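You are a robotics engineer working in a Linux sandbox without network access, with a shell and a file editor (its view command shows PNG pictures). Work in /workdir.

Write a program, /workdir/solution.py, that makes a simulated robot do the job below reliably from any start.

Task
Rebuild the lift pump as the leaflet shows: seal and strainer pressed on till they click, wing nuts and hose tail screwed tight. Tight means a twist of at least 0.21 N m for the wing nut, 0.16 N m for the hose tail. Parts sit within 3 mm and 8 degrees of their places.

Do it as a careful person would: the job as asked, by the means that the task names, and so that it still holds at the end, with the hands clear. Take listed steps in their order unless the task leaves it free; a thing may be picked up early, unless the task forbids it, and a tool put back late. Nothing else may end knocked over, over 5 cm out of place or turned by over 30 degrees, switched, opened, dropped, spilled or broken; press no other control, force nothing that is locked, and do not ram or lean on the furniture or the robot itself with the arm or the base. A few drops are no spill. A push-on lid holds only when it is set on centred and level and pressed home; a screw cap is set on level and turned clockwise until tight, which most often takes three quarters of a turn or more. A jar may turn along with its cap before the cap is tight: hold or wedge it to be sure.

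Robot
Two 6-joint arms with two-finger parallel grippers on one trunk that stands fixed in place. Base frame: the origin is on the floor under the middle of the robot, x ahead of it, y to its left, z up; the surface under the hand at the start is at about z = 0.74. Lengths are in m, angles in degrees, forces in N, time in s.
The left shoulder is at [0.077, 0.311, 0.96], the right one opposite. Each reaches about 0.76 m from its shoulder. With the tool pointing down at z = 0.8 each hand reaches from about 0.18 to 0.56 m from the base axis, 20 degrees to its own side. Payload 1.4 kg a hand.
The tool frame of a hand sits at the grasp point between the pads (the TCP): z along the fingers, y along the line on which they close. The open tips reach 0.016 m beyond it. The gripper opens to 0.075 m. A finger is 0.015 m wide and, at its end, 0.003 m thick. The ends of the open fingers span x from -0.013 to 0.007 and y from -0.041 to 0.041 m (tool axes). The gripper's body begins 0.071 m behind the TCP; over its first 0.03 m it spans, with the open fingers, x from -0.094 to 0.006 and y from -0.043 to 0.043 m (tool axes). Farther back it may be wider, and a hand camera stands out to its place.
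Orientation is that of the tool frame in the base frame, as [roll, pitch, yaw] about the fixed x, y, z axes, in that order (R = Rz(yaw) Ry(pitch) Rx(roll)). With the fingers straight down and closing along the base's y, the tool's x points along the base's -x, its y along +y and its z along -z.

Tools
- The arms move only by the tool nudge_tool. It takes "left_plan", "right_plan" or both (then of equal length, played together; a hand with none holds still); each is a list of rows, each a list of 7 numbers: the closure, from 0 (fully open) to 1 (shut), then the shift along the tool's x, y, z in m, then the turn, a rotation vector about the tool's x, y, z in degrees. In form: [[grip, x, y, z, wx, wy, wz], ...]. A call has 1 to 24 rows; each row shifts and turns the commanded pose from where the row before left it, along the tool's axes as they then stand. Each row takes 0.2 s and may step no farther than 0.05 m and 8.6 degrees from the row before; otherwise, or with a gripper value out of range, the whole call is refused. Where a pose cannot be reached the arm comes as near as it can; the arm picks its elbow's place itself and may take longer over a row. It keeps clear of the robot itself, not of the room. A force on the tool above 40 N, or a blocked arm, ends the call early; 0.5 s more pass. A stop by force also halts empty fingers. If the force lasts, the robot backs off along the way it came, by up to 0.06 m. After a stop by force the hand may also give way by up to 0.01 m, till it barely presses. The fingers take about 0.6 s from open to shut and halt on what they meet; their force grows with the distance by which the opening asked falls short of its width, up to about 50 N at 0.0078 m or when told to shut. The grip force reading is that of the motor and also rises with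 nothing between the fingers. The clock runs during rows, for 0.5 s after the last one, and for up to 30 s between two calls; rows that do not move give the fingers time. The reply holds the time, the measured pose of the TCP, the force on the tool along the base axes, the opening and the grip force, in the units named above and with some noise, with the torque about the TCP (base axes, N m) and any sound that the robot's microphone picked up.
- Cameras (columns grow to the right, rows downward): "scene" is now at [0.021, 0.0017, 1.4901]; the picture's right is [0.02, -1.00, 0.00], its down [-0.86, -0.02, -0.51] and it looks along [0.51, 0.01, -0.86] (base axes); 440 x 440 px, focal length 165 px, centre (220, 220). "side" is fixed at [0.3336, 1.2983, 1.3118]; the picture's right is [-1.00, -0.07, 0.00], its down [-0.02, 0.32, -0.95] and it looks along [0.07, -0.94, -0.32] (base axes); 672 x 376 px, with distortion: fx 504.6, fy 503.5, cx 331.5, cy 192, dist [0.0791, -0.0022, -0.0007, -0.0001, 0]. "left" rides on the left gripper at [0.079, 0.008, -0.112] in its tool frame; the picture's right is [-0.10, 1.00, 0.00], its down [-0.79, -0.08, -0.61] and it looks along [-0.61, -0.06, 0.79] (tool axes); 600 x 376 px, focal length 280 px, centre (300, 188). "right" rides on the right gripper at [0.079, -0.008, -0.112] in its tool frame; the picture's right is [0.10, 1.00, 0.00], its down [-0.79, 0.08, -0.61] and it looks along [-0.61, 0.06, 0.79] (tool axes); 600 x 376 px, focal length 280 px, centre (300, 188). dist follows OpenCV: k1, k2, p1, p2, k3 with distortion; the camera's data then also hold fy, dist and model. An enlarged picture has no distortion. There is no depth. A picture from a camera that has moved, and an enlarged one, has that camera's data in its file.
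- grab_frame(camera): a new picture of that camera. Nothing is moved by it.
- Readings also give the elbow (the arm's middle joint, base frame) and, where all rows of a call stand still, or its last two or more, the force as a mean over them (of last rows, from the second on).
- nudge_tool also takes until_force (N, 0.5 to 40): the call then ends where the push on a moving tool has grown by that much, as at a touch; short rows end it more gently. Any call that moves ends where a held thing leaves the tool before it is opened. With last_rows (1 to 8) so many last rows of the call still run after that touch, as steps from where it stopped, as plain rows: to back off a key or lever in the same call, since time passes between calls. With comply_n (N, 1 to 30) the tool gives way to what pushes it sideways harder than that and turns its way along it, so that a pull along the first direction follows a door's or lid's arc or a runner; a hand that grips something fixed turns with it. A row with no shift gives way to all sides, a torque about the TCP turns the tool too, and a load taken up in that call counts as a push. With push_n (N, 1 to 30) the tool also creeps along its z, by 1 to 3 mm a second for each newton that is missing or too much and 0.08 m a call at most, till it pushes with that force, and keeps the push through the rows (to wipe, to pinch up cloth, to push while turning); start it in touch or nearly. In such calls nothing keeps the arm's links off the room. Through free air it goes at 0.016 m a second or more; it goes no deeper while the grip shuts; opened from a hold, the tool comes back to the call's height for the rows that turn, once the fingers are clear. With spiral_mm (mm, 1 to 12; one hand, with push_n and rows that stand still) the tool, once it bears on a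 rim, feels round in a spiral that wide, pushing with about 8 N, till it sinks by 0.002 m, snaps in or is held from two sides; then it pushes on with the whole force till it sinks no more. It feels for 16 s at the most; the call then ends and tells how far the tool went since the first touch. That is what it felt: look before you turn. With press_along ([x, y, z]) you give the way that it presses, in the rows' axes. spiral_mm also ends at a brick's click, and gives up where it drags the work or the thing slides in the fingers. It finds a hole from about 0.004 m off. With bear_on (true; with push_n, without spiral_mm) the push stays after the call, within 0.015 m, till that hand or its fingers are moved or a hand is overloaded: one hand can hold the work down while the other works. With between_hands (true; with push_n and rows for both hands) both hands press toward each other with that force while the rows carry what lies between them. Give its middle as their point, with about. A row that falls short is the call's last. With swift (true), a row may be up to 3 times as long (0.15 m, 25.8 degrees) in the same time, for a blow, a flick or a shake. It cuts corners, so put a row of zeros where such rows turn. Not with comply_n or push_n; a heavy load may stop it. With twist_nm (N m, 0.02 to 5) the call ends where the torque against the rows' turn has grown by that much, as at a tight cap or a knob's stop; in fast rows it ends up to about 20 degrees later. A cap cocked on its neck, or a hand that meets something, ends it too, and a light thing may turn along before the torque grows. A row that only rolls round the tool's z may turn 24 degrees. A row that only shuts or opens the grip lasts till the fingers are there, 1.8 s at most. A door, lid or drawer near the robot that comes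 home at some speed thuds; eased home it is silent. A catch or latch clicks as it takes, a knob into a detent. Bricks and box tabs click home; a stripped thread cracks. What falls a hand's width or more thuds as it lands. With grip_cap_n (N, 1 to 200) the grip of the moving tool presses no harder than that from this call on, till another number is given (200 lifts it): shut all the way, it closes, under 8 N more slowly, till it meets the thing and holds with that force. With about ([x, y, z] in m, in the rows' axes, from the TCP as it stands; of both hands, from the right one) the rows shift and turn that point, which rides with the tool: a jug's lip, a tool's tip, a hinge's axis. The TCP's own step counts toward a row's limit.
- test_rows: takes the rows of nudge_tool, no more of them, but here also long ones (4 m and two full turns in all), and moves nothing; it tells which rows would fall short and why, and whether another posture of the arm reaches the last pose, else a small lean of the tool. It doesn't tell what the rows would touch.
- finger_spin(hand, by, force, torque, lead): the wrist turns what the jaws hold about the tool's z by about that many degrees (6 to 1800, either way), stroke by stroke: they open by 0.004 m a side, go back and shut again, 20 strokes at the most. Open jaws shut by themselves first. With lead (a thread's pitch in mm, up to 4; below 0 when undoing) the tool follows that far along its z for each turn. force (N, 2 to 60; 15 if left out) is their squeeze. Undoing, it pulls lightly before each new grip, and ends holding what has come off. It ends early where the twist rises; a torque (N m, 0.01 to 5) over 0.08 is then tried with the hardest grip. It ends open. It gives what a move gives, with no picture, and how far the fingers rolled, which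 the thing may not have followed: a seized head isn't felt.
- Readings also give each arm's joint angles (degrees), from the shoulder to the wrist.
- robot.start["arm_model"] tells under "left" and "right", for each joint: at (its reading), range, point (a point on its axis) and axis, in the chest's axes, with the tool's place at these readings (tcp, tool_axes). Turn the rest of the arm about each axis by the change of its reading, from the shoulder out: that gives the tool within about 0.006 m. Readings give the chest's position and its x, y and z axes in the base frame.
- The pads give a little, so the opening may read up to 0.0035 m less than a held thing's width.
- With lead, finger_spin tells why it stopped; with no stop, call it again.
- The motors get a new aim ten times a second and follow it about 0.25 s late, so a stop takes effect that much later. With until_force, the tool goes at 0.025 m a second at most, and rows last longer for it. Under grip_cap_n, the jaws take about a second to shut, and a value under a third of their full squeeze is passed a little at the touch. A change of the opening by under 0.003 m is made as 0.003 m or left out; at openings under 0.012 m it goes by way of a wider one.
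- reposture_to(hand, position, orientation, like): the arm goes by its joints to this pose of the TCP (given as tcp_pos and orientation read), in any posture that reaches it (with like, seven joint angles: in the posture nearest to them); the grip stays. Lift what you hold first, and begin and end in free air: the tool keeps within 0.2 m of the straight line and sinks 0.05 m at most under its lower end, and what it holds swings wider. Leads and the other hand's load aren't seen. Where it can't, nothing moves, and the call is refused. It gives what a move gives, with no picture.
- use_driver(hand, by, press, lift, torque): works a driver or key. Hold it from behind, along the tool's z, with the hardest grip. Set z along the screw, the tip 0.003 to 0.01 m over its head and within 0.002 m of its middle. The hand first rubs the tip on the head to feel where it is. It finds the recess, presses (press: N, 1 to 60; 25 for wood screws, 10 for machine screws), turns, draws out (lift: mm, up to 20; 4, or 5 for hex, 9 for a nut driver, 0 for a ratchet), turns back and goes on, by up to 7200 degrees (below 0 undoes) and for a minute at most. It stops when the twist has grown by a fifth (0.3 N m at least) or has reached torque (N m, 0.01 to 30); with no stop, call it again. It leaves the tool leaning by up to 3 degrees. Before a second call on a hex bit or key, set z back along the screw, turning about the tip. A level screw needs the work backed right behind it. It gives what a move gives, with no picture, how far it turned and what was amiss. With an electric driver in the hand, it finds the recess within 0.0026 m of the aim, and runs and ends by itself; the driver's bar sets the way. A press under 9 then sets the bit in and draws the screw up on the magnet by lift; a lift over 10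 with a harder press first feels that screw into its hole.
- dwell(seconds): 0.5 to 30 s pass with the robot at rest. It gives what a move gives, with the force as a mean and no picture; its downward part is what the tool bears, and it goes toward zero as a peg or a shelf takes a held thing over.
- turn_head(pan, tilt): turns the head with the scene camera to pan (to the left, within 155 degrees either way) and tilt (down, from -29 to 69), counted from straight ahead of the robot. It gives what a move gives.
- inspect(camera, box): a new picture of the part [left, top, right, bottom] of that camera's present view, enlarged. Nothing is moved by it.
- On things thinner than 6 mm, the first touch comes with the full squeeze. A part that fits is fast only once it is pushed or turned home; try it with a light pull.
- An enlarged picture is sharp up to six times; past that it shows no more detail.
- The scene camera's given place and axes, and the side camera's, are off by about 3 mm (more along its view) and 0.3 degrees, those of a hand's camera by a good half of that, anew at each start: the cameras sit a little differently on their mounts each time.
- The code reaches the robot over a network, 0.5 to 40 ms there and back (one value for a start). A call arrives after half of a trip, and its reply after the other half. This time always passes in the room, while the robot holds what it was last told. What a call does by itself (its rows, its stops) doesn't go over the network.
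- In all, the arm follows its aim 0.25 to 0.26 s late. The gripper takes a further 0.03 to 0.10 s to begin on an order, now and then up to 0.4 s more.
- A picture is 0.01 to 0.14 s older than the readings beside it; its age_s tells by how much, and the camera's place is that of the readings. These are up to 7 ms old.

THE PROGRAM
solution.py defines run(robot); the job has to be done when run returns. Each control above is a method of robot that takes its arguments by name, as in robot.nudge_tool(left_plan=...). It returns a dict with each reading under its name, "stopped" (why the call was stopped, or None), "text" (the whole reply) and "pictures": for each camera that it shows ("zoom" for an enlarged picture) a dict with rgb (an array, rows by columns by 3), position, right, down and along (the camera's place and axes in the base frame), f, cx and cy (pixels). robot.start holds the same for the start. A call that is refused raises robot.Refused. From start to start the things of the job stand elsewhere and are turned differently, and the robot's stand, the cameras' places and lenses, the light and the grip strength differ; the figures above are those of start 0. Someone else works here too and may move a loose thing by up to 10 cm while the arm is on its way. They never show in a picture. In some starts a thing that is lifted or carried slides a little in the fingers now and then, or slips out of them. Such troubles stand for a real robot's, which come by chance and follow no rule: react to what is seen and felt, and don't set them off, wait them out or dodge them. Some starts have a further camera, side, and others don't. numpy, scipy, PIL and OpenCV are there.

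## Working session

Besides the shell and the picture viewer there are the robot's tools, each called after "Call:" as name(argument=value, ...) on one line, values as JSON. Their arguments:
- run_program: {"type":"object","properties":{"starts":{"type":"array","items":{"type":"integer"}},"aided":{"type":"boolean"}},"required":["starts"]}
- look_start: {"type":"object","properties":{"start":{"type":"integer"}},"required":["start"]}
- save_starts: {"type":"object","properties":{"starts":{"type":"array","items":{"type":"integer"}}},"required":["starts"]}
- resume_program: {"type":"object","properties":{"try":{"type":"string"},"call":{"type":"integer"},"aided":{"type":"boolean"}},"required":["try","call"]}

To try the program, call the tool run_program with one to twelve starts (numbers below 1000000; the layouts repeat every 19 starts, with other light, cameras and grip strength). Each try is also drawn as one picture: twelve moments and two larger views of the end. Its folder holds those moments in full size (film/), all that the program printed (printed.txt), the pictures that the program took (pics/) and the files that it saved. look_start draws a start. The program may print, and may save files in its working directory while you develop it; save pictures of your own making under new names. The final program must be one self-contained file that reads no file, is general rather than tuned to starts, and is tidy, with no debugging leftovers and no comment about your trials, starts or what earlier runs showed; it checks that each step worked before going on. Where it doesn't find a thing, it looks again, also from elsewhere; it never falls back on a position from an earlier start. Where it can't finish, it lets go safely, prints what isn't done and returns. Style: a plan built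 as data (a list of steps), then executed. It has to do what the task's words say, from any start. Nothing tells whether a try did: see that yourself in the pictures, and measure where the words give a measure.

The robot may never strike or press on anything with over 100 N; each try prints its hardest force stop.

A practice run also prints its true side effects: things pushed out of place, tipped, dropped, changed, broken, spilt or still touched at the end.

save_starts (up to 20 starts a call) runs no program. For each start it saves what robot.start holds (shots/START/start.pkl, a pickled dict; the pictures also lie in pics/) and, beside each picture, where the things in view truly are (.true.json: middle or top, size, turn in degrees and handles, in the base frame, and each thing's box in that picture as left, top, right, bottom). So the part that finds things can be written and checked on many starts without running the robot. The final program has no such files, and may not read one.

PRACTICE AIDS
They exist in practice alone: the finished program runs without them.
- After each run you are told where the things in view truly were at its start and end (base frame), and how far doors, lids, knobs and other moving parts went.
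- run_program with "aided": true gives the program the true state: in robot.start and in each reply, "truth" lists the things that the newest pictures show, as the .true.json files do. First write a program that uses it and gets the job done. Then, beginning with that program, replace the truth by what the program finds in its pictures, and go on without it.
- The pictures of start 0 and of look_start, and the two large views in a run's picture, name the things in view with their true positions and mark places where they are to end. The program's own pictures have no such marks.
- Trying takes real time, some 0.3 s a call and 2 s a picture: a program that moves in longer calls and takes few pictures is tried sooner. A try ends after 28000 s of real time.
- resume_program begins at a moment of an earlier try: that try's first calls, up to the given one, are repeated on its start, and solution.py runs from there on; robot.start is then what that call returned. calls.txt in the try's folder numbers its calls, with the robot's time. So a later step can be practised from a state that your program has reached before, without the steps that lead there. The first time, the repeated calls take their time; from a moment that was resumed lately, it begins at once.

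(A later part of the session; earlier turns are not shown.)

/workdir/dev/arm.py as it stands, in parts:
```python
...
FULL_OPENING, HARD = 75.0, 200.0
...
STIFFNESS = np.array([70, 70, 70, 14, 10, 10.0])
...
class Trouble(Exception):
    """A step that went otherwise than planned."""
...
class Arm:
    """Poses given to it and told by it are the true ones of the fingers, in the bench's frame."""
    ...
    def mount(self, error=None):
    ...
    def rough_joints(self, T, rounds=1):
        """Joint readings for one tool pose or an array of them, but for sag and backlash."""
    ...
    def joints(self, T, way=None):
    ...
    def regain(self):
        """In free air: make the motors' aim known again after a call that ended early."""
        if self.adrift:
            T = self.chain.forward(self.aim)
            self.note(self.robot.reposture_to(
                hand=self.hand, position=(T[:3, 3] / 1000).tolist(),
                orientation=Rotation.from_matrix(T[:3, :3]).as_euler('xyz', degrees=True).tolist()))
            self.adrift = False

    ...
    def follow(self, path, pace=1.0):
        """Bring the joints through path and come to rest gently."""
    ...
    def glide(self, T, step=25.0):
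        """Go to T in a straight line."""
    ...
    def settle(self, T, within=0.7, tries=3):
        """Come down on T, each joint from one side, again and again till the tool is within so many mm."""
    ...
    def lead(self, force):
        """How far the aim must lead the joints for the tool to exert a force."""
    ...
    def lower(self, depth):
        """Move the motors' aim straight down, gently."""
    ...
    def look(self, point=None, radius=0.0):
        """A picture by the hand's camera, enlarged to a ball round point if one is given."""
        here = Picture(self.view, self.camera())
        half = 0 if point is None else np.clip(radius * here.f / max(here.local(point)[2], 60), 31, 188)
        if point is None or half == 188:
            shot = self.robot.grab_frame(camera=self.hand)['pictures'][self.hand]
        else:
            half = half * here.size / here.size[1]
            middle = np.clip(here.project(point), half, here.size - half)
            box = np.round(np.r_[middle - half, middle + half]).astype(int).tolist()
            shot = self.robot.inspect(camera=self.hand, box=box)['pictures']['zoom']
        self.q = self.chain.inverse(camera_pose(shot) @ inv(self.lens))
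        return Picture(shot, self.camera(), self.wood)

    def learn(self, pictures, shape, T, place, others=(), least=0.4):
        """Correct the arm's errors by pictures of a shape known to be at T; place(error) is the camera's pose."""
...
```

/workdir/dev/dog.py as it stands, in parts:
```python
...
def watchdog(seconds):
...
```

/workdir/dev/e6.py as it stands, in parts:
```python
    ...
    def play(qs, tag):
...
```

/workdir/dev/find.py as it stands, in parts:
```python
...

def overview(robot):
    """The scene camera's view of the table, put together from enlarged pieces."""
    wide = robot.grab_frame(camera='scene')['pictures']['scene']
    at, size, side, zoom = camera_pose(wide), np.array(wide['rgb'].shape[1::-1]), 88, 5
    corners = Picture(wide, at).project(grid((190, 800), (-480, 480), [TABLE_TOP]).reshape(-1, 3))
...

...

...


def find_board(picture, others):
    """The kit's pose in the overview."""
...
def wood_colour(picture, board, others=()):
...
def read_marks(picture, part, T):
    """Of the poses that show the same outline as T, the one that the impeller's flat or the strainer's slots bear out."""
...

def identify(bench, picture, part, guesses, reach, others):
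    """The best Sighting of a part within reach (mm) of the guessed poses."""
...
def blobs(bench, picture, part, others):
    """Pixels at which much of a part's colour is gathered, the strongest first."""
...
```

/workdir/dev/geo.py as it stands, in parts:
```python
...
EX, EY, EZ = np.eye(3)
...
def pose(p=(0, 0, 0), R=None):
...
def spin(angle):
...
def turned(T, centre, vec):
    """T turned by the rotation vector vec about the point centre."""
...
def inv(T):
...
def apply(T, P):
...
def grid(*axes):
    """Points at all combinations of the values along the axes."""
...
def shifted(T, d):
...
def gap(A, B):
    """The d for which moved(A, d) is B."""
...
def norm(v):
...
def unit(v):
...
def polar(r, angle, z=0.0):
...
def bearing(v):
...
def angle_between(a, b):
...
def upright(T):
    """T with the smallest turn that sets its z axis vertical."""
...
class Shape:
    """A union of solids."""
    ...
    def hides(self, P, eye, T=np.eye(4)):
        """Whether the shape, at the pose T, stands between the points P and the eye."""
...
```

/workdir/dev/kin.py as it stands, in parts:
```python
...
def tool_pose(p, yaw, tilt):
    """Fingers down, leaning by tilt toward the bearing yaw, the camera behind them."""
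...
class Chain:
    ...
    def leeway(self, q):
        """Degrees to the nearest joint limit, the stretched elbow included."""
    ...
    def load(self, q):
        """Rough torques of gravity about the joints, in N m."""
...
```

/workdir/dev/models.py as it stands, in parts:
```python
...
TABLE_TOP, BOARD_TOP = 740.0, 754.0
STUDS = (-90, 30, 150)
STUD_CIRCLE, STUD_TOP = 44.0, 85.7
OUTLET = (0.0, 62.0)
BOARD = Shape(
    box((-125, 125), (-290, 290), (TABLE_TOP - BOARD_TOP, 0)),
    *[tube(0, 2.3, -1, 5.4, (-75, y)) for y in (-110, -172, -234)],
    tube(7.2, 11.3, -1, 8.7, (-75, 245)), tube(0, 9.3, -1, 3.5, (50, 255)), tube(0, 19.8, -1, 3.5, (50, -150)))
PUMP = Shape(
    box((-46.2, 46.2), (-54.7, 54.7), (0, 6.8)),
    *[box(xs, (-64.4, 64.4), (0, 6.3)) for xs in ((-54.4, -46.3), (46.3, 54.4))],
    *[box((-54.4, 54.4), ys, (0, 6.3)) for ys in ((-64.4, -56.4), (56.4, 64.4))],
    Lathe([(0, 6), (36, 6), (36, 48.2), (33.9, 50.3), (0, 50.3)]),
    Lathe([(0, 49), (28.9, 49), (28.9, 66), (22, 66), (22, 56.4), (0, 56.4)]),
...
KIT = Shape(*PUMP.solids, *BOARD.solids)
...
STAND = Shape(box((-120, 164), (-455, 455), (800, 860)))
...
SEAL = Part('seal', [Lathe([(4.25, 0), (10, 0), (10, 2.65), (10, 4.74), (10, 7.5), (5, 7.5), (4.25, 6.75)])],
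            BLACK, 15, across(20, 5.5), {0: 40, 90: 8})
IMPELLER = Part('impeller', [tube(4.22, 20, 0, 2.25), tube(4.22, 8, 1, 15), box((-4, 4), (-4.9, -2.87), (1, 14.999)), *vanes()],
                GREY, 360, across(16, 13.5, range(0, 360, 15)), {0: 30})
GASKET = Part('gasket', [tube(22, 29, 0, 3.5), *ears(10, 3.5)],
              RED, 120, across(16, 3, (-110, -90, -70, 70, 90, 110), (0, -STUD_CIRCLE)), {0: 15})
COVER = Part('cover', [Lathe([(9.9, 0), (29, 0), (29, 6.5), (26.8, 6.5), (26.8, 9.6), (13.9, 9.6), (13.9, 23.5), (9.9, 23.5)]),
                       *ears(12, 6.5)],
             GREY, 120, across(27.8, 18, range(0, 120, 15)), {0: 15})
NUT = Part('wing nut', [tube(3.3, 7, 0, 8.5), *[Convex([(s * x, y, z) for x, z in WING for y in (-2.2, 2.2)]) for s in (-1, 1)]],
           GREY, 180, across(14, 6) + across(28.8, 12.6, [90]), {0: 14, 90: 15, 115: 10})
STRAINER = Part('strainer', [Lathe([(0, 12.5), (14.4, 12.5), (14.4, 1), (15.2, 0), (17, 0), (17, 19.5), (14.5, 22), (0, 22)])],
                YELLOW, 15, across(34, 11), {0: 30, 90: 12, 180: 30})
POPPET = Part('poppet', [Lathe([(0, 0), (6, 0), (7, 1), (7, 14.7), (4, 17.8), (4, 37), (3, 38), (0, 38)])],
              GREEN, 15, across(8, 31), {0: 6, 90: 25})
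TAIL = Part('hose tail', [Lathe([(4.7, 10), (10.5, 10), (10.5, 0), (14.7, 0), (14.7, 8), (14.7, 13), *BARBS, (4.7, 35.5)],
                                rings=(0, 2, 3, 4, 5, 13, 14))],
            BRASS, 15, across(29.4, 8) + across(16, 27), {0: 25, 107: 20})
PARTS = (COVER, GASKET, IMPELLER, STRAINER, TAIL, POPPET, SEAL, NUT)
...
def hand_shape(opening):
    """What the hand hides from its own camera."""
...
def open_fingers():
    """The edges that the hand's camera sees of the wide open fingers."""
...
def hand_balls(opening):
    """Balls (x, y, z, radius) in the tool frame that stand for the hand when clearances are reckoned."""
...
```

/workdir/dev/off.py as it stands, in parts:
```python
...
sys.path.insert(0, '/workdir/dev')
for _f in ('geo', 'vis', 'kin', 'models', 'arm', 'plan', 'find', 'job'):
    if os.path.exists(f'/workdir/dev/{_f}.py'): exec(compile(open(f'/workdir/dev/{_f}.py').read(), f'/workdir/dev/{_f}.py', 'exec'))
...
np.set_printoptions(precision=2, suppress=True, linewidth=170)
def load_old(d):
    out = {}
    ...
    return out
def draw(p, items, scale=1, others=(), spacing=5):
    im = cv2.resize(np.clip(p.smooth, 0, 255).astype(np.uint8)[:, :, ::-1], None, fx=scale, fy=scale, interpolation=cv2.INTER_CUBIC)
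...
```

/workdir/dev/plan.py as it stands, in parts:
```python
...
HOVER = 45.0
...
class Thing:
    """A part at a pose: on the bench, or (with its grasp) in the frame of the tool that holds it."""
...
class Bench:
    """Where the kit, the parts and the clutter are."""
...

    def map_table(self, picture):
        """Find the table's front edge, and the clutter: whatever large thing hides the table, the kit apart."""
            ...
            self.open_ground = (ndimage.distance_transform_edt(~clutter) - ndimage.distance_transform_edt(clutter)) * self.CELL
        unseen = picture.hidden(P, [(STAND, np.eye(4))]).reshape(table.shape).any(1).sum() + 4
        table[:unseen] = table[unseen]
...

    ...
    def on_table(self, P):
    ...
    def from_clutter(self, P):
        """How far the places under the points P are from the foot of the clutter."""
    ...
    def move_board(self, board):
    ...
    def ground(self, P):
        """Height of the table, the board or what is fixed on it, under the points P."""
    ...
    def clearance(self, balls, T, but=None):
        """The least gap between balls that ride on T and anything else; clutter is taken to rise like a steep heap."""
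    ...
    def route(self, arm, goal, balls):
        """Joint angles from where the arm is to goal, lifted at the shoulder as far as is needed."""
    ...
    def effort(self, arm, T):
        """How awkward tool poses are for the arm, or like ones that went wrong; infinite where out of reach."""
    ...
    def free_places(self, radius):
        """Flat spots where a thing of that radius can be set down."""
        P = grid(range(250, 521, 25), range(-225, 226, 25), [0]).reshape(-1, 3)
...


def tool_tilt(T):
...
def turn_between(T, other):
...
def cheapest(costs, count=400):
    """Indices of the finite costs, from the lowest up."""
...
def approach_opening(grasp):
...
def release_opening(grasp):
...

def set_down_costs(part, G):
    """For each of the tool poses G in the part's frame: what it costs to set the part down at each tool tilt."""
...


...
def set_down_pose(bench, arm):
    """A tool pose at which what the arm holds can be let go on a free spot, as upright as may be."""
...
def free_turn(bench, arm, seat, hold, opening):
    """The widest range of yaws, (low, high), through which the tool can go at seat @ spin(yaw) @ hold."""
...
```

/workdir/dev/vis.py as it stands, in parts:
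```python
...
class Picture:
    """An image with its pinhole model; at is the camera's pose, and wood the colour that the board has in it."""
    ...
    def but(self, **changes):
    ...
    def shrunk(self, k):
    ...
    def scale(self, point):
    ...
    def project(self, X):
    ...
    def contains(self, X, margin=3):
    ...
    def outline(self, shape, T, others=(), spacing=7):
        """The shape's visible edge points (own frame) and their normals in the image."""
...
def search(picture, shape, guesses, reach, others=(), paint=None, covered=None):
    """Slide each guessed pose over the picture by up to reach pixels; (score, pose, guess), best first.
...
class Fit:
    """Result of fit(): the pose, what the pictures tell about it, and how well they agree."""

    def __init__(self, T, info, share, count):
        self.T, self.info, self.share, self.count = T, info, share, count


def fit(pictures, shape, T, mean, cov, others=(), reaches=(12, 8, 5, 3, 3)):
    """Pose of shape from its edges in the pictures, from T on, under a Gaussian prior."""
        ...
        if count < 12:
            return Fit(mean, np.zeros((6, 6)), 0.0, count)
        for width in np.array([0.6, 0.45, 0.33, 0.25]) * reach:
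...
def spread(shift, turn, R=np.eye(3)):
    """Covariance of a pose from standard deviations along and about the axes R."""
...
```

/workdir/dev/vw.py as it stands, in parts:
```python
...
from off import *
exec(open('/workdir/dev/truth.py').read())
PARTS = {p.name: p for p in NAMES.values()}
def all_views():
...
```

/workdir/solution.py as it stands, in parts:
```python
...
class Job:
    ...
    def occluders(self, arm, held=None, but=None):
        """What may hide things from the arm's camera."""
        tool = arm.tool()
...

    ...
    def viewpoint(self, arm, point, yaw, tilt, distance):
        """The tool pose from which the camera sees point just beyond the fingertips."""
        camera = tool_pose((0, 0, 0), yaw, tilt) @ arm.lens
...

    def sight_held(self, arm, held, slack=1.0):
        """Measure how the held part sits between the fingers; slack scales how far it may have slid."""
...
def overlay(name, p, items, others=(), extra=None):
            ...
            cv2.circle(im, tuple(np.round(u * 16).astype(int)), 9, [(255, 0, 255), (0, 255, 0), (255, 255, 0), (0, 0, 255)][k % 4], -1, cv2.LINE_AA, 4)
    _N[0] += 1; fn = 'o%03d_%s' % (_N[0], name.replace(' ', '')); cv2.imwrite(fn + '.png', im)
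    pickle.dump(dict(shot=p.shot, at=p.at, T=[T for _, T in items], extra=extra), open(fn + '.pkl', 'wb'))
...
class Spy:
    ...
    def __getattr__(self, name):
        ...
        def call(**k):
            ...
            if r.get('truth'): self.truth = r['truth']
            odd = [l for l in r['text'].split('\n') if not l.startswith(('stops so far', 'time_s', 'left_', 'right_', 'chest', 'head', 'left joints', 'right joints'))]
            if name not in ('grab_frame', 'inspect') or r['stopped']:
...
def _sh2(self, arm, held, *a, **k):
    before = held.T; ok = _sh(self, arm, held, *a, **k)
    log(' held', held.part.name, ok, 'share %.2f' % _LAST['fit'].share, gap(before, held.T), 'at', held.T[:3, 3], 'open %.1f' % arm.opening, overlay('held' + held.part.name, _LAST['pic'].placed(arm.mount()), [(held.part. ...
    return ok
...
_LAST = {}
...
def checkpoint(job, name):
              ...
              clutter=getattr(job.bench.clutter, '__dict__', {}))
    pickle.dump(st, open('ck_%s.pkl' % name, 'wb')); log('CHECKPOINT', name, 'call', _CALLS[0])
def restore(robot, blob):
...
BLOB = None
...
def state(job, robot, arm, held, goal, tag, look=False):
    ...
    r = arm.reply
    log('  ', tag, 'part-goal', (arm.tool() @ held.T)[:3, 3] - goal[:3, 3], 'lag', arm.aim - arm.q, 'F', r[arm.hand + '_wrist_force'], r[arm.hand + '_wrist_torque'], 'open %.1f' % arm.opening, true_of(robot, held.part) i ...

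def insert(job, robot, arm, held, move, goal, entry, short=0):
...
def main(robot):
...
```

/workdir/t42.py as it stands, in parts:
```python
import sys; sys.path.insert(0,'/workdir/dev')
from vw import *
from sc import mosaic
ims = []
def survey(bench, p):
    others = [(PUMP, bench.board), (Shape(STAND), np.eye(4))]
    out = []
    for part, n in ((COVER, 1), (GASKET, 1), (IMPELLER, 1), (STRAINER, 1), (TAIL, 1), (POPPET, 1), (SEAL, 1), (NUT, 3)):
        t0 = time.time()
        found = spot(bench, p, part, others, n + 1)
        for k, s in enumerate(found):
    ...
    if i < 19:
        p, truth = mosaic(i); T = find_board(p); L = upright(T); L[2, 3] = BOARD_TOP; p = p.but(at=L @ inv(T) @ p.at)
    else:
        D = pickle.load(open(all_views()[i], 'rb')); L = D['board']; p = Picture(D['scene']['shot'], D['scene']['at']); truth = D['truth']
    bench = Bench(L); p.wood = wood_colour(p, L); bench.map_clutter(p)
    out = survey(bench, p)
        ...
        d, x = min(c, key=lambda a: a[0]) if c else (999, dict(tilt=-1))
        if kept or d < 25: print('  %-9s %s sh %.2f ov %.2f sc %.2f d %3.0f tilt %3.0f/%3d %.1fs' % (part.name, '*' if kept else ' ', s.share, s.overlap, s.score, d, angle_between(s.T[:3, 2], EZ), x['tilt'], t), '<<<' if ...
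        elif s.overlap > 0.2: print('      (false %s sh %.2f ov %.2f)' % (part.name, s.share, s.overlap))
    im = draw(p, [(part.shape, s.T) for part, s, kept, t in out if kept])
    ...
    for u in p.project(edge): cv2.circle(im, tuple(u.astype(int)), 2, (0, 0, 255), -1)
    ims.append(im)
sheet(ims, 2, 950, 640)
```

```bash
cd /workdir/dev; cat >> find.py <<'EOF'


def trace(picture, part, guesses, reach, doubt, others):
    """The best Fit of a part's edges alone, within reach (mm) of the guessed poses."""
    middle = apply(guesses[0], part.middle)
    small = picture.shrunk(int(np.clip(picture.scale(middle) / 2.5, 1, 4)))
    found = search(small, part.shape, guesses, reach * small.scale(middle), others)[:3]
    fits = [fit([picture], part.shape, T, guess, doubt, others) for _, T, guess in found]
    return max(fits, key=lambda result: result.share * result.count / (result.count + 20), default=Fit(guesses[0]))
EOF
python3 - <<'EOF'
s = open('/workdir/dev/vis.py').read()
s = s.replace("def __init__(self, T, info, share, count):", "def __init__(self, T, info=np.zeros((6, 6)), share=0.0, count=0):")
s = s.replace("return Fit(mean, np.zeros((6, 6)), 0.0, count)", "return Fit(mean)")
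open('/workdir/dev/vis.py', 'w').write(s)
EOF
cat > job.py <<'EOF'


# ---------------------------------------------------------------- the plan

# Heights of the part's foot over the board: where it first meets the pump (entry), below which it is surely on
# (caught), where the hand lets go (release) and where it ends (seat). press: the fingertips' opening to press it
# home with; click: it has to click; twist: the torque to screw it tight with, about twice the least that is asked.
Step = collections.namedtuple('Step', 'part place entry caught release seat press click twist', defaults=(0, False, 0))

PLAN = [
    Step(SEAL, (0, 0), 79, 76, 61, 56.4, press=12, click=True),
    Step(IMPELLER, (0, 0), 79, 76.5, 73, 64.7, press=9),
    Step(GASKET, (0, 0), STUD_TOP, 81, 69, 66.2),
    Step(COVER, (0, 0), STUD_TOP, 81, 71, 70),
    *[Step(NUT, polar(STUD_CIRCLE, a)[:2], STUD_TOP, 84.8, 83.5, 76.5, twist=0.42) for a in STUDS],
    Step(STRAINER, (0, 0), 93.5, 90.5, 85.5, 83.5, press=8, click=True),
    Step(POPPET, OUTLET, 84.1, 80, 66, 60),
    Step(TAIL, OUTLET, 98, 83.4, 82, 76.4, twist=0.35),
]

TRIES = 8
TURNING_OPENING = 42


# ---------------------------------------------------------------- moving and looking

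class Crew:
    """Both arms and the cameras at the bench."""

    def __init__(self, robot):
        self.robot, self.arms = robot, [Arm(robot, hand) for hand in ('left', 'right')]
        self.bench = self.scene_fix = self.scene_eye = None
        self.todo, self.runners_up = list(PLAN), []

    def balls(self, arm):
        balls = hand_balls(round(arm.opening))
        if arm.held:
            points = apply(arm.held.T, arm.held.part.points[::5])
            balls = np.vstack([balls, np.c_[points, np.zeros(len(points))]])
        return balls

    def parking(self, arm):
        side = np.sign(arm.chain.base[1, 3])
        return tool_pose((290, side * 370, 985), side * 17, 15)

    def is_parked(self, arm):
        return norm(gap(arm.tool(), self.parking(arm))) < 30

    def park(self, *arms):
        for arm in arms:
            if not self.is_parked(arm):
                self.swing(arm, self.parking(arm))

    def swing(self, arm, T):
        """Take the hand to T through free air; the turret arrives slowly, for it has play."""
        arm.regain()
        goal = arm.joints(T)
        short = np.eye(6)[0] * np.clip(goal[0] - arm.q[0], -1, 1)
        way = self.bench.route(arm, goal - short, self.balls(arm)) if self.bench else [goal - short]
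        arm.follow([*way, goal - short, goal - short / 2, goal])

    def travel(self, arm, T):
        self.park(*[other for other in self.arms if other is not arm])
        try:
            self.swing(arm, T)
        except Trouble:
            self.bench.mishaps.append(T)
            raise

    def rise(self, arm, opening=None):
        """Go straight up, letting go first if an opening is given."""
        if opening:
            arm.grip(opening)
            arm.held = None
        arm.regain()
        arm.glide(shifted(arm.tool(), (HOVER - 5) * EZ))

    def occluders(self, arm):
        """What may hide things from the arm's camera."""
        tool = arm.tool()
        others = [(hand_shape(arm.opening), tool), (STAND, np.eye(4))]
        others += [(thing.part.shape, thing.T) for thing in self.bench.built]
        return others + ([(arm.held.part.shape, tool @ arm.held.T)] if arm.held else [])

    def sight_kit(self, arm, wide=False):
        """Correct the arm's idea of its place by a look at the pump, and if wide at the whole board."""
        pump = apply(self.bench.board, 45 * EZ)
        pictures = [arm.look()] if wide else []
        if not wide or pictures[0].contains(pump, 30):
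            pictures.append(arm.look(pump, 75))
        return arm.learn(pictures, KIT, self.bench.board, arm.camera, self.occluders(arm))

    def viewpoint(self, arm, point, yaw, tilt, distance):
        """The tool pose from which the camera sees point just beyond the fingertips."""
        camera = tool_pose((0, 0, 0), yaw, tilt) @ arm.lens
        return tool_pose(point - distance * camera[:3, :3] @ unit(np.array([0, -0.33, 1])) - camera[:3, 3], yaw, tilt)

    def calibrate(self, arm):
        """Learn where the arm's camera and fingers truly are, from the fingers and the pump as it sees them."""
        target = apply(self.bench.board, 50 * EZ)
        ahead = bearing(target - arm.chain.base[:3, 3])
        side, good = np.sign(arm.chain.base[1, 3]), 0
        for turn, tilt, distance in [(0, 15, 270), (-50, 30, 240), (0, 45, 260), (55, 15, 230), (-85, -5, 240),
                                     (20, 30, 250), (-25, 20, 250)]:
            T = self.viewpoint(arm, target, ahead + side * turn, tilt, distance)
            if arm.chain.leeway(arm.rough_joints(T)) < 2 or self.bench.clearance(self.balls(arm), T) < 20:
                continue
            self.travel(arm, T)
            if not good:
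                arm.learn([arm.look(apply(arm.tool(), (0, 0, 2)), 36)], open_fingers(), np.eye(4), arm.mount)
            good += self.sight_kit(arm, wide=True)
            if good == 4:
                break
        if good < 3:
            raise Trouble('the %s camera does not find the pump' % arm.hand)
        arm.wood = wood_colour(arm.look(), self.bench.board, self.occluders(arm))

    def go_and_see(self, points):
        """Bring a hand's camera to where it has a clear view of the points; that arm."""
        bench, point, points = self.bench, points.mean(0), points[::len(points) // 40 + 1]
        blocks = [(BOARD, bench.board), (PUMP, bench.board), (STAND, np.eye(4))]
        blocks += [(thing.part.shape, thing.T) for thing in bench.built]
        views = [(arm, self.viewpoint(arm, point, bearing(point - arm.chain.base[:3, 3]) + turn, tilt, 215))
                 for arm in self.arms for turn in range(-100, 101, 25) for tilt in range(-20, 51, 10)]
        costs = np.array([bench.effort(arm, T) + tool_tilt(T) / 15 + self.is_parked(arm) for arm, T in views])
        for k, in cheapest(costs):
            arm, T = views[k]
            hidden = [shape.hides(points, (T @ arm.lens)[:3, 3], at) for shape, at in blocks]
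            costs[k] += 15 * np.any(hidden, 0).mean()
        for k, in cheapest(costs):
            arm, T = views[k]
            if bench.clearance(hand_balls(FULL_OPENING), T) > 15:
                if arm.opening < FULL_OPENING - 20:
                    arm.grip(FULL_OPENING)
                self.travel(arm, T)
                return arm
        raise Trouble('there is no view of that place')

    def survey(self):
        """Find the kit, the clutter and the parts that are still loose with the scene camera."""
        self.park(*self.arms)
        picture, bench = overview(self.robot), self.bench
        if bench:
            picture.at = self.scene_fix @ picture.at
        others = [(thing.part.shape, thing.T) for thing in bench.built] if bench else []
        seen = find_board(picture, others)
        board = pose((*seen[:2, 3], BOARD_TOP), upright(seen)[:3, :3])
        if not bench:
            bench, self.scene_fix = Bench(board), board @ inv(seen)
            picture.at = self.scene_fix @ picture.at
        elif norm(gap(bench.board, board) * (1, 1, 0, 0, 0, 4)) > 2.5:
            bench.move_board(board)
        picture.wood = wood_colour(picture, bench.board)
        bench.map_table(picture)
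        others += [(PUMP, bench.board), (STAND, np.eye(4))]
        self.bench, self.scene_eye, bench.loose, self.runners_up = bench, picture.at[:3, 3], [], []
        for part in PARTS:
            count = sum(step.part is part for step in self.todo)
            if count:
                pixels = blobs(bench, picture, part, others)[:count + 2]
                found = [Thing(part, sighting.T) for sighting in spot(bench, picture, part, others, pixels)]
                bench.loose += found[:count]
                self.runners_up += found[count:]
                others += [(part.shape, thing.T) for thing in found[:count]]

    def sight(self, arm, thing, reach, anyhow=False):
        """Find a loose thing anew within reach of its place: lying much as it did, or else anyhow."""
        bench, part = self.bench, thing.part
        picture, others = arm.look(thing.middle, part.radius + reach), self.occluders(arm) + [(PUMP, bench.board)]
        found = [identify(bench, picture, part, [thing.T], min(reach, 10), others)]
        if anyhow:
            pixels = sorted(blobs(bench, picture, part, others)[:3], key=lambda uv: norm(uv - picture.project(thing.middle)))
            found += spot(bench, picture, part, others, pixels[:1])
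        best = max(found, key=lambda sighting: sighting.score)
        if best.share < 0.2 or best.merit < 0.7:
            return False
        thing.T = read_marks(picture, part, best.T) if anyhow else best.T
        return True

    def sight_held(self, arm, slack=1.0):
        """Measure how the held part sits between the fingers; slack scales how far it is likely to have slid."""
        held = arm.held
        if arm.opening < 3:
            raise Trouble('the %s is not in the hand' % held.part.name)
        picture = arm.look(apply(arm.tool(), held.middle), held.part.radius + 8).but(at=arm.mount())
        spot, lever = held.grasp.spot, np.eye(6)
        lever[:3, 3:] = np.radians(np.cross(np.eye(3), held.T[:3, 3] - spot)).T
        for slack in (slack, 4):
            doubt = spread((slack, 0.5, slack), (2, 3 * slack, 2)) + spread(0, (0, 0, 3 * slack), held.T[:3, :3])
            swings = np.arange(-2, 3) * 3 * slack if held.part.period > 15 else [0]
            guesses = [turned(held.T, spot, held.T[:3, 2] * a + EY * b) for a in swings for b in np.arange(-1, 2) * 4 * slack]
            result = trace(picture, held.part, guesses, 2 * slack, lever @ doubt @ lever.T, [(hand_shape(arm.opening), np.eye(4))])
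            if result.share > 0.3:
                held.T = result.T
                return
        raise Trouble('the %s sits oddly in the hand' % held.part.name)

    def nooks(self):
        """Spots that cover the table for a search by hand, first those where the scene camera sees least."""
        bench = self.bench
        spots = grid(range(185, 700, 120), range(-350, 351, 140), [TABLE_TOP + 7]).reshape(-1, 3)
        P = bench.MAP[::2, ::2].reshape(-1, 3)
        P = P[bench.on_table(P) & (bench.from_clutter(P) > 0) & (P[:, 0] > 160)]
        P[:, 2] = bench.ground(P) + 5
        unseen = KIT.hides(P, self.scene_eye, bench.board) | STAND.hides(P, self.scene_eye)
        owner = norm(P[:, None] - spots).argmin(1)
        order = np.argsort(-np.bincount(owner, unseen + 0.001, len(spots)))
        return [P[(owner == k) & (unseen | ~unseen[owner == k].any())] for k in order if (owner == k).any()]

    def candidates(self, part):
        """Things that may be the part: those known, those in a new overview, then those that a hand's camera turns up."""
        bench = self.bench
        yield from [thing for thing in bench.loose if thing.part is part]
        self.survey()
        yield from [thing for thing in bench.loose + self.runners_up if thing.part is part]
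        for points in self.nooks():
            arm = self.go_and_see(points)
            picture = arm.look(points.mean(0), 110)
            others = self.occluders(arm) + [(PUMP, bench.board)] + [(thing.part.shape, thing.T) for thing in bench.loose]
            for sighting in spot(bench, picture, part, others, blobs(bench, picture, part, others)[:2]):
                if sighting.merit > 0.6:
                    yield Thing(part, sighting.T)

    def locate(self, part):
        """A loose part of that kind, seen from close by."""
        bench = self.bench
        for thing in self.candidates(part):
            bench.loose = [other for other in bench.loose if other is not thing]
            arm = self.go_and_see(apply(thing.T, part.points) + 2 * EZ)
            self.sight_kit(arm, wide=True)
            if self.sight(arm, thing, 20, anyhow=True):
                bench.loose = [thing] + [other for other in bench.loose if norm(other.middle - thing.middle) > 12]
                return thing
        raise Trouble('no %s is to be found' % part.name)


# ---------------------------------------------------------------- the assembly

class Job(Crew):
    def seat(self, step, height=None):
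        return self.bench.board @ pose((*step.place, height or step.seat))

    def reach_for(self, thing, step):
        """Bring an open hand over the thing, ready for the Move that is returned."""
        goal, tilts = self.seat(step, step.release), (5, 38) if step.twist else (-30, 75)
        move = choose(self.bench, self.arms, thing, goal, tilts)
        for _ in range(4):
            move.arm.grip(approach_opening(move.grasp))
            self.travel(move.arm, shifted(move.start, HOVER * EZ))
            if not self.sight(move.arm, thing, 8) and not self.sight(move.arm, thing, 20, anyhow=True):
                self.bench.mishaps.append(move.start)
                raise Trouble('the %s is not where it was' % thing.part.name)
            old, move = move, choose(self.bench, self.arms, thing, goal, tilts, near=move.start)
            if move.arm is old.arm and move.grasp.width == old.grasp.width and norm(gap(old.start, move.start)) < 20:
                return move
        raise Trouble('the place of the %s stays in doubt' % thing.part.name)

    def take(self, thing, move):
        """Grip the thing from the hover above it and lift it."""
        arm, grasp, planned = move.arm, move.grasp, thing.middle
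        arm.glide(shifted(move.start, 22 * EZ))
        arm.glide(move.start, step=8)
        self.sight(arm, thing, 4)
        start = shifted(move.start, np.clip(thing.middle - planned, -4, 4))
        if norm(gap(arm.tool(), start)[:3]) > 1.5:
            arm.glide(start)
        arm.grip(0)
        self.bench.mishaps.append(start)
        if not grasp.width - 6 < arm.opening < grasp.width + 4:
            raise Trouble('the fingers did not close on the %s as they should' % thing.part.name)
        arm.held = Thing(thing.part, inv(grasp.T), grasp)
        self.bench.loose.remove(thing)
        self.rise(arm)
        self.sight_held(arm, 2)
        self.bench.mishaps.pop()

    def set_down(self, arm):
        """Put what the arm holds on a free spot."""
        held, T = arm.held, set_down_pose(self.bench, arm)
        self.travel(arm, shifted(T, 25 * EZ))
        self.sight_kit(arm, wide=True)
        arm.glide(T, step=6)
        arm.lower(2)
        self.bench.loose.insert(0, Thing(held.part, arm.tool() @ held.T))
        self.rise(arm, approach_opening(held.grasp))

    def fitting_pose(self, arm, step, like=None):
        """The tool pose at which the held part is on its place, to be let go: one near like, or the best; or None."""
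        held, seat = arm.held, self.seat(step, step.release)
        spins = np.array([spin(a) for a in range(0, 360, 2)]) if step.twist or held.part.period == 15 else held.part.spins
        T = seat @ spins @ inv(held.T)
        if like is not None:
            return T[turn_between(T, like).argmin()]
        opening = release_opening(held.grasp)
        if step.twist:
            low, high = free_turn(self.bench, arm, seat, inv(held.T), opening)
            return seat @ spin(high - 5) @ inv(held.T) if high - low > 60 else None
        for k in cheapest(self.bench.effort(arm, T)):
            if self.bench.clearance(hand_balls(opening), T[k]) > -1:
                return T[k]

    def feel_in(self, arm, T):
        """Lower the tool past T, stirring it if it is held up on a rim; whether it got there."""
        arm.lower(arm.tool()[2, 3] - T[2, 3] + 3.5)
        for radius in (4, 6, 8):
            if arm.tool()[2, 3] < T[2, 3]:
                break
            ring = [polar(radius, a, -4) for a in range(0, 451, 45)]
            arm.run([arm.joints(shifted(T, d)) for d in [*ring, -5 * EZ]])
        return arm.tool()[2, 3] < T[2, 3]

    def put_on(self, arm, step):
        """Put the held part on its place and let go; False if it is held so that it cannot go there."""
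        def at(height):
            return shifted(T, (height - step.release) * EZ)

        for _ in range(4):
            T = self.fitting_pose(arm, step)
            if T is None:
                return False
            self.travel(arm, at(step.entry + 22))
            for height in (step.entry + 9, step.entry + 3):
                self.sight_kit(arm)
                self.sight_held(arm)
                T = self.fitting_pose(arm, step, like=T)
                (arm.glide if height > step.entry + 5 else arm.settle)(at(height))
            if self.feel_in(arm, at(step.caught)):
                break
            arm.glide(at(step.entry + 22))
        else:
            raise Trouble('the %s does not go on' % step.part.name)
        if step.twist:
            self.start_thread(arm, step, T)
        else:
            arm.lower(arm.tool(arm.aim)[2, 3] - T[2, 3] + 3)
        self.rise(arm, release_opening(arm.held.grasp))
        return True

    def start_thread(self, arm, step, T):
        """Turn the held part on as far as the wrist goes, bearing on it lightly."""
        seat = self.seat(step, step.release)
        low, _ = free_turn(self.bench, arm, seat, inv(seat) @ T, release_opening(arm.held.grasp))
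        sweep = (-low) % 360
        path = [arm.joints(turned(T, seat[:3, 3], -a * EZ)) for a in np.linspace(0, sweep, int(sweep / 12) + 2)[1:]]
        arm.run(arm.ahead(path + arm.lead(-2.5 * EZ)), 2)

    def find_on_seat(self, arm, step):
        """The step's part as the arm's camera sees it on its place, home or not; None if it is not there."""
        part, heights = step.part, np.linspace(step.seat, step.caught, int((step.caught - step.seat) / 6) + 2)
        self.sight_kit(arm)
        picture = arm.look(apply(self.seat(step, heights.mean()), part.middle), part.radius + 14)
        guesses = [self.seat(step, z) @ spin(a) for z in heights for a in (range(0, 180, 10) if part is NUT else [0])]
        others = self.occluders(arm) + [(PUMP, self.bench.board)]
        result = trace(picture, part, guesses, 4, spread((0.4, 0.4, 4), (2, 2, 8)), others)
        off = gap(self.seat(step), result.T)
        if result.share > 0.22 and norm(off[:2]) < 2.5 and angle_between(result.T[:3, 2], EZ) < 12:
            return Thing(part, result.T)

    def height(self, thing):
        return thing.T[2, 3] - BOARD_TOP

    def has_clicked(self):
        return any(sound in arm.heard for arm in self.arms for sound in ('snap', 'click'))

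    def press(self, step, thing, most):
        """Press the part home with two fingertips, ever harder, till it clicks or with the force most."""
        bench, top = self.bench, apply(self.seat(step), 2 * step.part.middle)
        ways = [(arm, tool_pose(top, bearing(top - arm.chain.base[:3, 3]) + turn, tilt) @ pose((-5.5, 0, -16)))
                for arm in self.arms for turn in range(-60, 61, 15) for tilt in range(15, 46, 5)]
        costs = np.array([bench.effort(arm, T) + self.is_parked(arm) for arm, T in ways])
        free = [ways[k] for k, in cheapest(costs, 60) if bench.clearance(hand_balls(step.press), ways[k][1]) > 1]
        if not free:
            raise Trouble('there is no room to press the %s' % step.part.name)
        (arm, T), touch = free[0], self.height(thing) - step.seat
        clear = max(touch, step.entry + BOARD_TOP - top[2])
        self.travel(arm, shifted(T, (clear + 20) * EZ))
        arm.grip(step.press)
        self.sight_kit(arm)
        arm.settle(shifted(T, (clear + 3) * EZ))
        if not self.feel_in(arm, shifted(T, max(touch + 2, clear - 3) * EZ)):
            raise Trouble('the fingertips do not reach the %s' % step.part.name)
        arm.lower(arm.tool(arm.aim)[2, 3] - T[2, 3] - touch + 5)
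        try:
            for force in range(most % 5 + 5, most + 1, 5):
                arm.run([arm.q + arm.lead(-force * EZ)], 0.4)
                if step.click and self.has_clicked():
                    break
        except Stopped:
            pass
        arm.run([arm.q], 0.5)
        self.rise(arm)
        arm.grip(FULL_OPENING - 15)
        return arm

    def screw(self, step, thing):
        """Turn the part tight, stroke by stroke, looking at it before each."""
        seat, ways = self.seat(step), []
        for arm in self.arms:
            for tilt in range(10, 41, 5):
                hold = tool_pose(7.5 * EZ, 0, tilt) @ pose((-3.5, 0, -13))
                low, high = free_turn(self.bench, arm, shifted(seat, 3 * EZ), hold, TURNING_OPENING)
                ways.append((min(high - low, 215) - abs(tilt - 17) - 15 * self.is_parked(arm), arm, hold, low, high))
        _, arm, hold, low, high = max(ways, key=lambda way: way[0])
        if high - low < 70:
            raise Trouble('there is no room to turn the %s' % step.part.name)

        def tool(yaw, lift=0.0):
            return shifted(seat, (rest + lift) * EZ) @ spin(yaw) @ hold

        def arc(start, end, lift=0.0):
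            return [arm.joints(tool(yaw, lift)) for yaw in np.linspace(start, end, int(abs(end - start) / 20) + 2)[1:]]

        rest = least = self.height(thing) - step.seat
        arm.grip(TURNING_OPENING)
        self.travel(arm, tool(high, 30))
        arm.glide(tool(high, 3))
        idle = 0
        while idle < 8:
            thing = self.find_on_seat(arm, step)
            if not thing:
                raise Trouble('the %s is not on its thread' % step.part.name)
            rest = self.height(thing) - step.seat
            idle, least = (0, rest) if rest < least - 0.5 else (idle + 1, least)
            wings = bearing((inv(seat) @ thing.T)[:3, 0])
            start = min(high, high - (high - wings + 15) % 90 + 30) if step.part is NUT else high
            grip = [*arc(high, start), arm.joints(tool(start)), 0]
            turn = list(arc(start, low) + arm.lead(-(2.5 if rest > step.release - step.seat - 1.5 else 0.5) * EZ))
            if rest > 1.9:
                arm.run(arm.ahead(grip + turn), 3, squeeze=30)
            else:
                arm.run(arm.ahead(grip), 3, squeeze=HARD)
                if self.tighten(arm, step, turn):
                    self.rise(arm, TURNING_OPENING)
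                    return arm
            arm.follow([TURNING_OPENING, arm.joints(tool(low, 3)), *arc(low, high, 3)], 3)
        raise Trouble('the %s does not screw down' % step.part.name)

    def tighten(self, arm, step, turn):
        """Make the turn till the twist rises, then in small steps till the wrist bears the step's twist; whether it did."""
        try:
            arm.run(arm.ahead(turn), 2, twist_nm=0.15)
            return False
        except Stopped as stop:
            if 'torque' not in str(stop):
                raise
        T, axis, tight = arm.tool(), self.seat(step)[:3, 3], False
        for angle in np.arange(3, turn_between(T, arm.tool(turn[-1])) + 5, 3.5):
            arm.run([arm.joints(turned(T, axis, -angle * EZ))])
            wound = np.radians((arm.aim - arm.q)[5] - 0.7) * STIFFNESS[5]
            tight = min(wound, arm.twist + 0.1) >= step.twist
            if tight:
                break
        arm.run([arm.q])
        arm.grip(TURNING_OPENING)
        arm.regain()
        return tight

    def bring(self, step):
        """Fetch the step's part, turning it upright on the way if need be, and put it on its place; the arm that did."""
        for _ in range(6):
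            thing = self.locate(step.part)
            move = self.reach_for(thing, step)
            self.take(thing, move)
            if move.direct and self.put_on(move.arm, step):
                return move.arm
            self.set_down(move.arm)
        raise Trouble('the %s does not come into a good grip' % step.part.name)

    def carry_out(self, step, again):
        """One step of the plan; again means that its part may be on its place already."""
        part, thing = step.part, None
        if again:
            arm = self.go_and_see(apply(self.seat(step, step.caught), part.points))
            thing = self.find_on_seat(arm, step)
        if not thing:
            for arm in self.arms:
                arm.heard = ''
            arm = self.bring(step)
            thing = self.find_on_seat(arm, step)
        if thing and step.twist:
            thing = self.find_on_seat(self.screw(step, thing), step)
        for most in (27, 31, 34) if step.press else ():
            if thing and (self.height(thing) > step.seat + 1.5 or step.click and not self.has_clicked()):
                thing = self.find_on_seat(self.press(step, thing, most), step)
        if not thing or self.height(thing) > step.seat + 2.2:
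            raise Trouble('the %s is not home' % part.name)
        self.bench.built.append(thing)
        self.todo.pop(0)

    def get_ready(self, again):
        """Find everything and calibrate both arms; again means with the head turned otherwise."""
        self.bench = None
        self.robot.turn_head(pan=(0, 6, -6)[again % 3], tilt=(60, 55, 65)[again % 3])
        self.survey()
        for arm in self.arms:
            self.calibrate(arm)

    def recover(self):
        """Free both hands, whatever they were at, and park them."""
        for arm in self.arms:
            if self.is_parked(arm) and not arm.held:
                continue
            arm.run([arm.q], 0.5)
            if not arm.held or arm.opening < 3:
                arm.held = None
                arm.grip(min(max(arm.opening + 12, 30), FULL_OPENING))
            if self.bench and self.bench.clearance(self.balls(arm), arm.tool()) < 15:
                self.rise(arm)
            if arm.held:
                self.set_down(arm)
            self.park(arm)

    def persist(self, action):
        """Try an action, which is told how often it has failed, till it succeeds; whether it did."""
        for failures in range(TRIES):
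            try:
                if failures:
                    self.recover()
                action(failures)
                return True
            except (Trouble, self.robot.Refused) as trouble:
                print('Trouble:', trouble)
        return False

    def work(self):
        going = self.persist(self.get_ready)
        while going and self.todo:
            going = self.persist(functools.partial(self.carry_out, self.todo[0]))
        self.persist(lambda failures: self.recover())
        if self.todo:
            print('Not done:', ', '.join(step.part.name for step in self.todo))
        else:
            print('The pump is rebuilt.')


def run(robot):
    Job(robot).work()
EOF
cat > harness.py <<'EOF'


# ======================= development harness (not part of the final program)
import pickle, io, time as _time, sys as _sys, traceback as _tb, base64, zlib
np.set_printoptions(precision=2, suppress=True, linewidth=200)
_LOG = open('log.txt', 'w'); _T0 = _time.time(); _N = [0]; _NOW = [0.0]; _CALLS = [0]; _LAST = {}; _DEPTH = [0]
def log(*a):
    print('[%4d %6.1f %4.0f]' % (_CALLS[0], _NOW[0], _time.time() - _T0), ' ' * _DEPTH[0], *a, file=_LOG); _LOG.flush()
def tl(T): return 'p %s yaw %.0f tilt %.0f side %.0f' % (T[:3, 3].round(1), bearing(np.cross(T[:3, 1], EZ)), tool_tilt(T), np.degrees(np.arcsin(T[2, 1])))
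def th(t): return '%s mid %s tilt %.0f yaw %.0f' % (t.part.name, t.middle.round(1), angle_between(t.T[:3, 2], EZ), bearing(t.T[:3, 0]))
def overlay(name, p, items, others=(), extra=None):
    im = np.clip(p.smooth, 0, 255).astype(np.uint8)[:, :, ::-1].copy()
    for k, (shape, T) in enumerate(items):
        P, n = p.outline(shape, T, others, spacing=6)
        for u in p.project(apply(T, P)):
            cv2.circle(im, tuple(np.round(u * 16).astype(int)), 9, [(255, 0, 255), (0, 255, 0), (255, 255, 0), (0, 0, 255)][k % 4], -1, cv2.LINE_AA, 4)
    _N[0] += 1; fn = 'o%03d_%s' % (_N[0], name.replace(' ', '')); cv2.imwrite(fn + '.jpg', im)
    shot = dict(f=p.shot['f'], cx=p.shot['cx'], cy=p.shot['cy'], jpg=cv2.imencode('.jpg', np.clip(p.shot['rgb'], 0, 255).astype(np.uint8)[:, :, ::-1], [1, 96, cv2.IMWRITE_JPEG_SAMPLING_FACTOR, cv2.IMWRITE_JPEG_SAMPLING_FACTOR_444])[1])
    open(fn + '.pkl', 'wb').write(dumps(dict(shot=shot, at=p.at, wood=p.wood, T=[T for _, T in items], extra=extra)))
    return fn
_pi = Picture.__init__
def _pinit(self, shot, at, wood=None):
    _pi(self, shot, at, wood); self.shot = shot
Picture.__init__ = _pinit
class Spy:
    def __init__(self, robot): self._r = robot; self.start = robot.start; self.Refused = robot.Refused; self.truth = robot.start.get('truth')
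    def __getattr__(self, name):
        f = getattr(self._r, name)
        def call(**k):
            r = f(**k); _CALLS[0] += 1; _NOW[0] = r.get('time_s', _NOW[0]); self.last = r
            if r.get('truth'): self.truth = r['truth']
            odd = [l for l in r['text'].split('\n') if not l.startswith(('stops so far', 'time_s', 'left_', 'right_', 'chest', 'head', 'left joints', 'right joints'))]
            if name not in ('grab_frame', 'inspect') and odd or r['stopped'] or r.get('heard'):
                log('   <%s %s> %s' % (name, {a: b for a, b in k.items() if 'plan' not in a and a not in ('position', 'orientation')}, ' | '.join(odd)[:300]))
            return r
        return call
def true_of(robot, part):
    return [((np.array(t['centre']) * 1000).round(0).tolist(), t['yaw'], t['tilt']) for t in robot.truth or [] if NAMES.get(t['name']) is part]
def _keep(name):
    f = globals()[name]
    def g(*a, **k):
        _LAST[name] = r = f(*a, **k); _LAST.setdefault('all' + name, []).append(r); del _LAST['all' + name][:-4]; return r
    globals()[name] = g
for _n in ('fit', 'identify', 'trace', 'overview'): _keep(_n)
def _wrap(cls, name, before=None, after=None):
    f = getattr(cls, name)
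    def g(self, *a, **k):
        ctx = before(self, *a, **k) if before else None
        _DEPTH[0] += 1
        try: r = f(self, *a, **k)
        except Exception as e:
            _DEPTH[0] -= 1
            if not getattr(e, 'logged', 0): e.logged = 1; log('!!', name, type(e).__name__, e)
            if name == 'sight_held' and 'oddly' in str(e): after(self, None, ctx, *a, **k)
            raise
        _DEPTH[0] -= 1
        if after: after(self, r, ctx, *a, **k)
        return r
    setattr(cls, name, g)
_wrap(Arm, 'look', None, lambda s, r, c, *a, **k: _LAST.update(pic=r))
_wrap(Arm, 'learn', lambda s, *a, **k: s.tool(), lambda s, r, c, pics, shape, T, place, others=(), **k: log('learn', s.hand, r, '%.2f n%d' % (_LAST['fit'].share, _LAST['fit'].count), gap(c, s.tool()), 'q3 %.0f' % s.q[2], overlay('learn', pics[-1].but(at=place(s.error)), [(shape, T)], others) if not r or norm(gap(c, s.tool())[:3]) > 2.5 else ''))
_wrap(Arm, 'settle', lambda s, *a, **k: _CALLS[0], lambda s, r, c, T, *a, **k: log('settle', gap(T, s.tool()), 'tries', _CALLS[0] - c))
_wrap(Arm, 'grip', None, lambda s, r, c, o, *a, **k: log('grip', s.hand, '%.1f -> %.1f' % (o, s.opening)) if o < 13 else None)
_wrap(Crew, 'travel', lambda s, arm, T: log('travel', arm.hand, tl(T)))
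def _surveyed(s, r, c):
    log('SURVEY board', s.bench.board[:3, 3], '%.1f' % bearing(s.bench.board[:3, 0]), overlay('survey', _LAST['overview'], [(t.part.shape, t.T) for t in s.bench.loose]))
    for t in s.bench.loose: log('    ', th(t))
    log('    runners-up', [(t.part.name, t.middle.round()) for t in s.runners_up])
_wrap(Crew, 'survey', None, _surveyed)
def _sighted(s, r, c, arm, thing, reach, anyhow=False):
    log('sight', r, th(thing), 'moved', gap(c, thing.T), [('%.2f/%.2f/%.2f' % (x.share, x.overlap, x.score)) for x in _LAST['allidentify'][-1 - anyhow:]], true_of(s.robot, thing.part) if anyhow else '',
        overlay('sight' + thing.part.name, _LAST['pic'], [(thing.part.shape, thing.T)], s.occluders(arm), dict(bench=s.bench, part=thing.part, T=c, tool=arm.tool(), opening=arm.opening) if anyhow or not r else None))
_wrap(Crew, 'sight', lambda s, arm, thing, *a, **k: thing.T, _sighted)
def _held(s, r, c, arm, *a, **k):
    h = arm.held
    log('held', h.part.name, '%.2f' % _LAST['trace'].share, gap(c, h.T), 'open %.1f' % arm.opening, 'world', th(Thing(h.part, arm.tool() @ h.T)), true_of(s.robot, h.part) if a else '', overlay('held' + h.part.name, _LAST['pic'].but(at=arm.mount()), [(h.part.shape, h.T)], [(hand_shape(arm.opening), np.eye(4))], dict(before=c, opening=arm.opening, grasp=h.grasp)))
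_wrap(Crew, 'sight_held', lambda s, arm, *a, **k: arm.held.T, _held)
_wrap(Crew, 'locate', lambda s, part: log('LOCATE', part.name))
_choose = choose
def choose(bench, arms, thing, *a, **k):
    t = _time.time(); m = _choose(bench, arms, thing, *a, **k)
    log('choose', m.arm.hand, tl(m.start), 'w', m.grasp.width, 'spot', m.grasp.spot, 'direct', m.direct, '%.1fs' % (_time.time() - t)); return m
_wrap(Job, 'take', lambda s, thing, move: log('TAKE', th(thing)))
_wrap(Job, 'set_down', lambda s, arm: log('SET DOWN'), lambda s, r, c, arm: log('set down', th(s.bench.loose[0])))
_wrap(Job, 'put_on', lambda s, arm, step: log('PUT ON'))
_wrap(Job, 'feel_in', lambda s, *a: _CALLS[0], lambda s, r, c, arm, T: log('feel_in', r, gap(T, arm.tool())[:3], 'calls', _CALLS[0] - c, 'F', s.robot.last[arm.hand + '_wrist_force']))
_wrap(Job, 'start_thread', None, lambda s, r, c, arm, step, T: log('started', tl(T), '->', tl(arm.tool()), 'z %.1f' % ((arm.tool() @ arm.held.T)[2, 3] - BOARD_TOP)))
_wrap(Job, 'find_on_seat', None, lambda s, r, c, arm, step: log('on seat', step.part.name, bool(r), '%.2f' % _LAST['trace'].share, gap(s.seat(step), _LAST['trace'].T), tl(arm.tool())[-26:], [t for t in true_of(s.robot, step.part) if norm(np.array(t[0]) - s.seat(step)[:3, 3]) < 30], overlay('seat', _LAST['pic'], [(step.part.shape, _LAST['trace'].T)], s.occluders(arm) + [(PUMP, s.bench.board)])))
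_wrap(Job, 'press', lambda s, step, thing, most: log('PRESS', most), lambda s, r, c, *a: log('pressed', r.heard))
_wrap(Job, 'screw', lambda s, step, thing: log('SCREW'))
_wrap(Job, 'tighten', lambda s, *a: _LAST.update(tight=1), lambda s, r, c, *a: (_LAST.update(tight=0), log('tighten', r)))
_wrap(Arm, 'run', None, lambda s, r, c, *a, **k: log('   lag %.2f twist %.2f open %.1f' % ((s.aim - s.q)[5], s.twist, s.opening)) if _LAST.get('tight') else None)
_wrap(Job, 'recover', lambda s: (_LAST.update(tight=0), log('RECOVER')))
def _step(s, step, again):
    log('STEP', 10 - len(s.todo), step.part.name, 'again', again); checkpoint(s, '%d_%d' % (10 - len(s.todo), again))
_wrap(Job, 'carry_out', _step)
class _P(pickle.Pickler):
    def persistent_id(self, o):
        if isinstance(o, Spy): return ('robot',)
        if isinstance(o, Part): return ('part', PARTS.index(o))
        if isinstance(o, Grasp): return ('grasp', PARTS.index(o.part), o.part.grasps.index(o))
        if isinstance(o, Step): return ('step', [x is o for x in PLAN].index(True))
        if isinstance(o, type) and globals().get(o.__name__) is o and o.__module__ == Job.__module__: return ('class', o.__name__)
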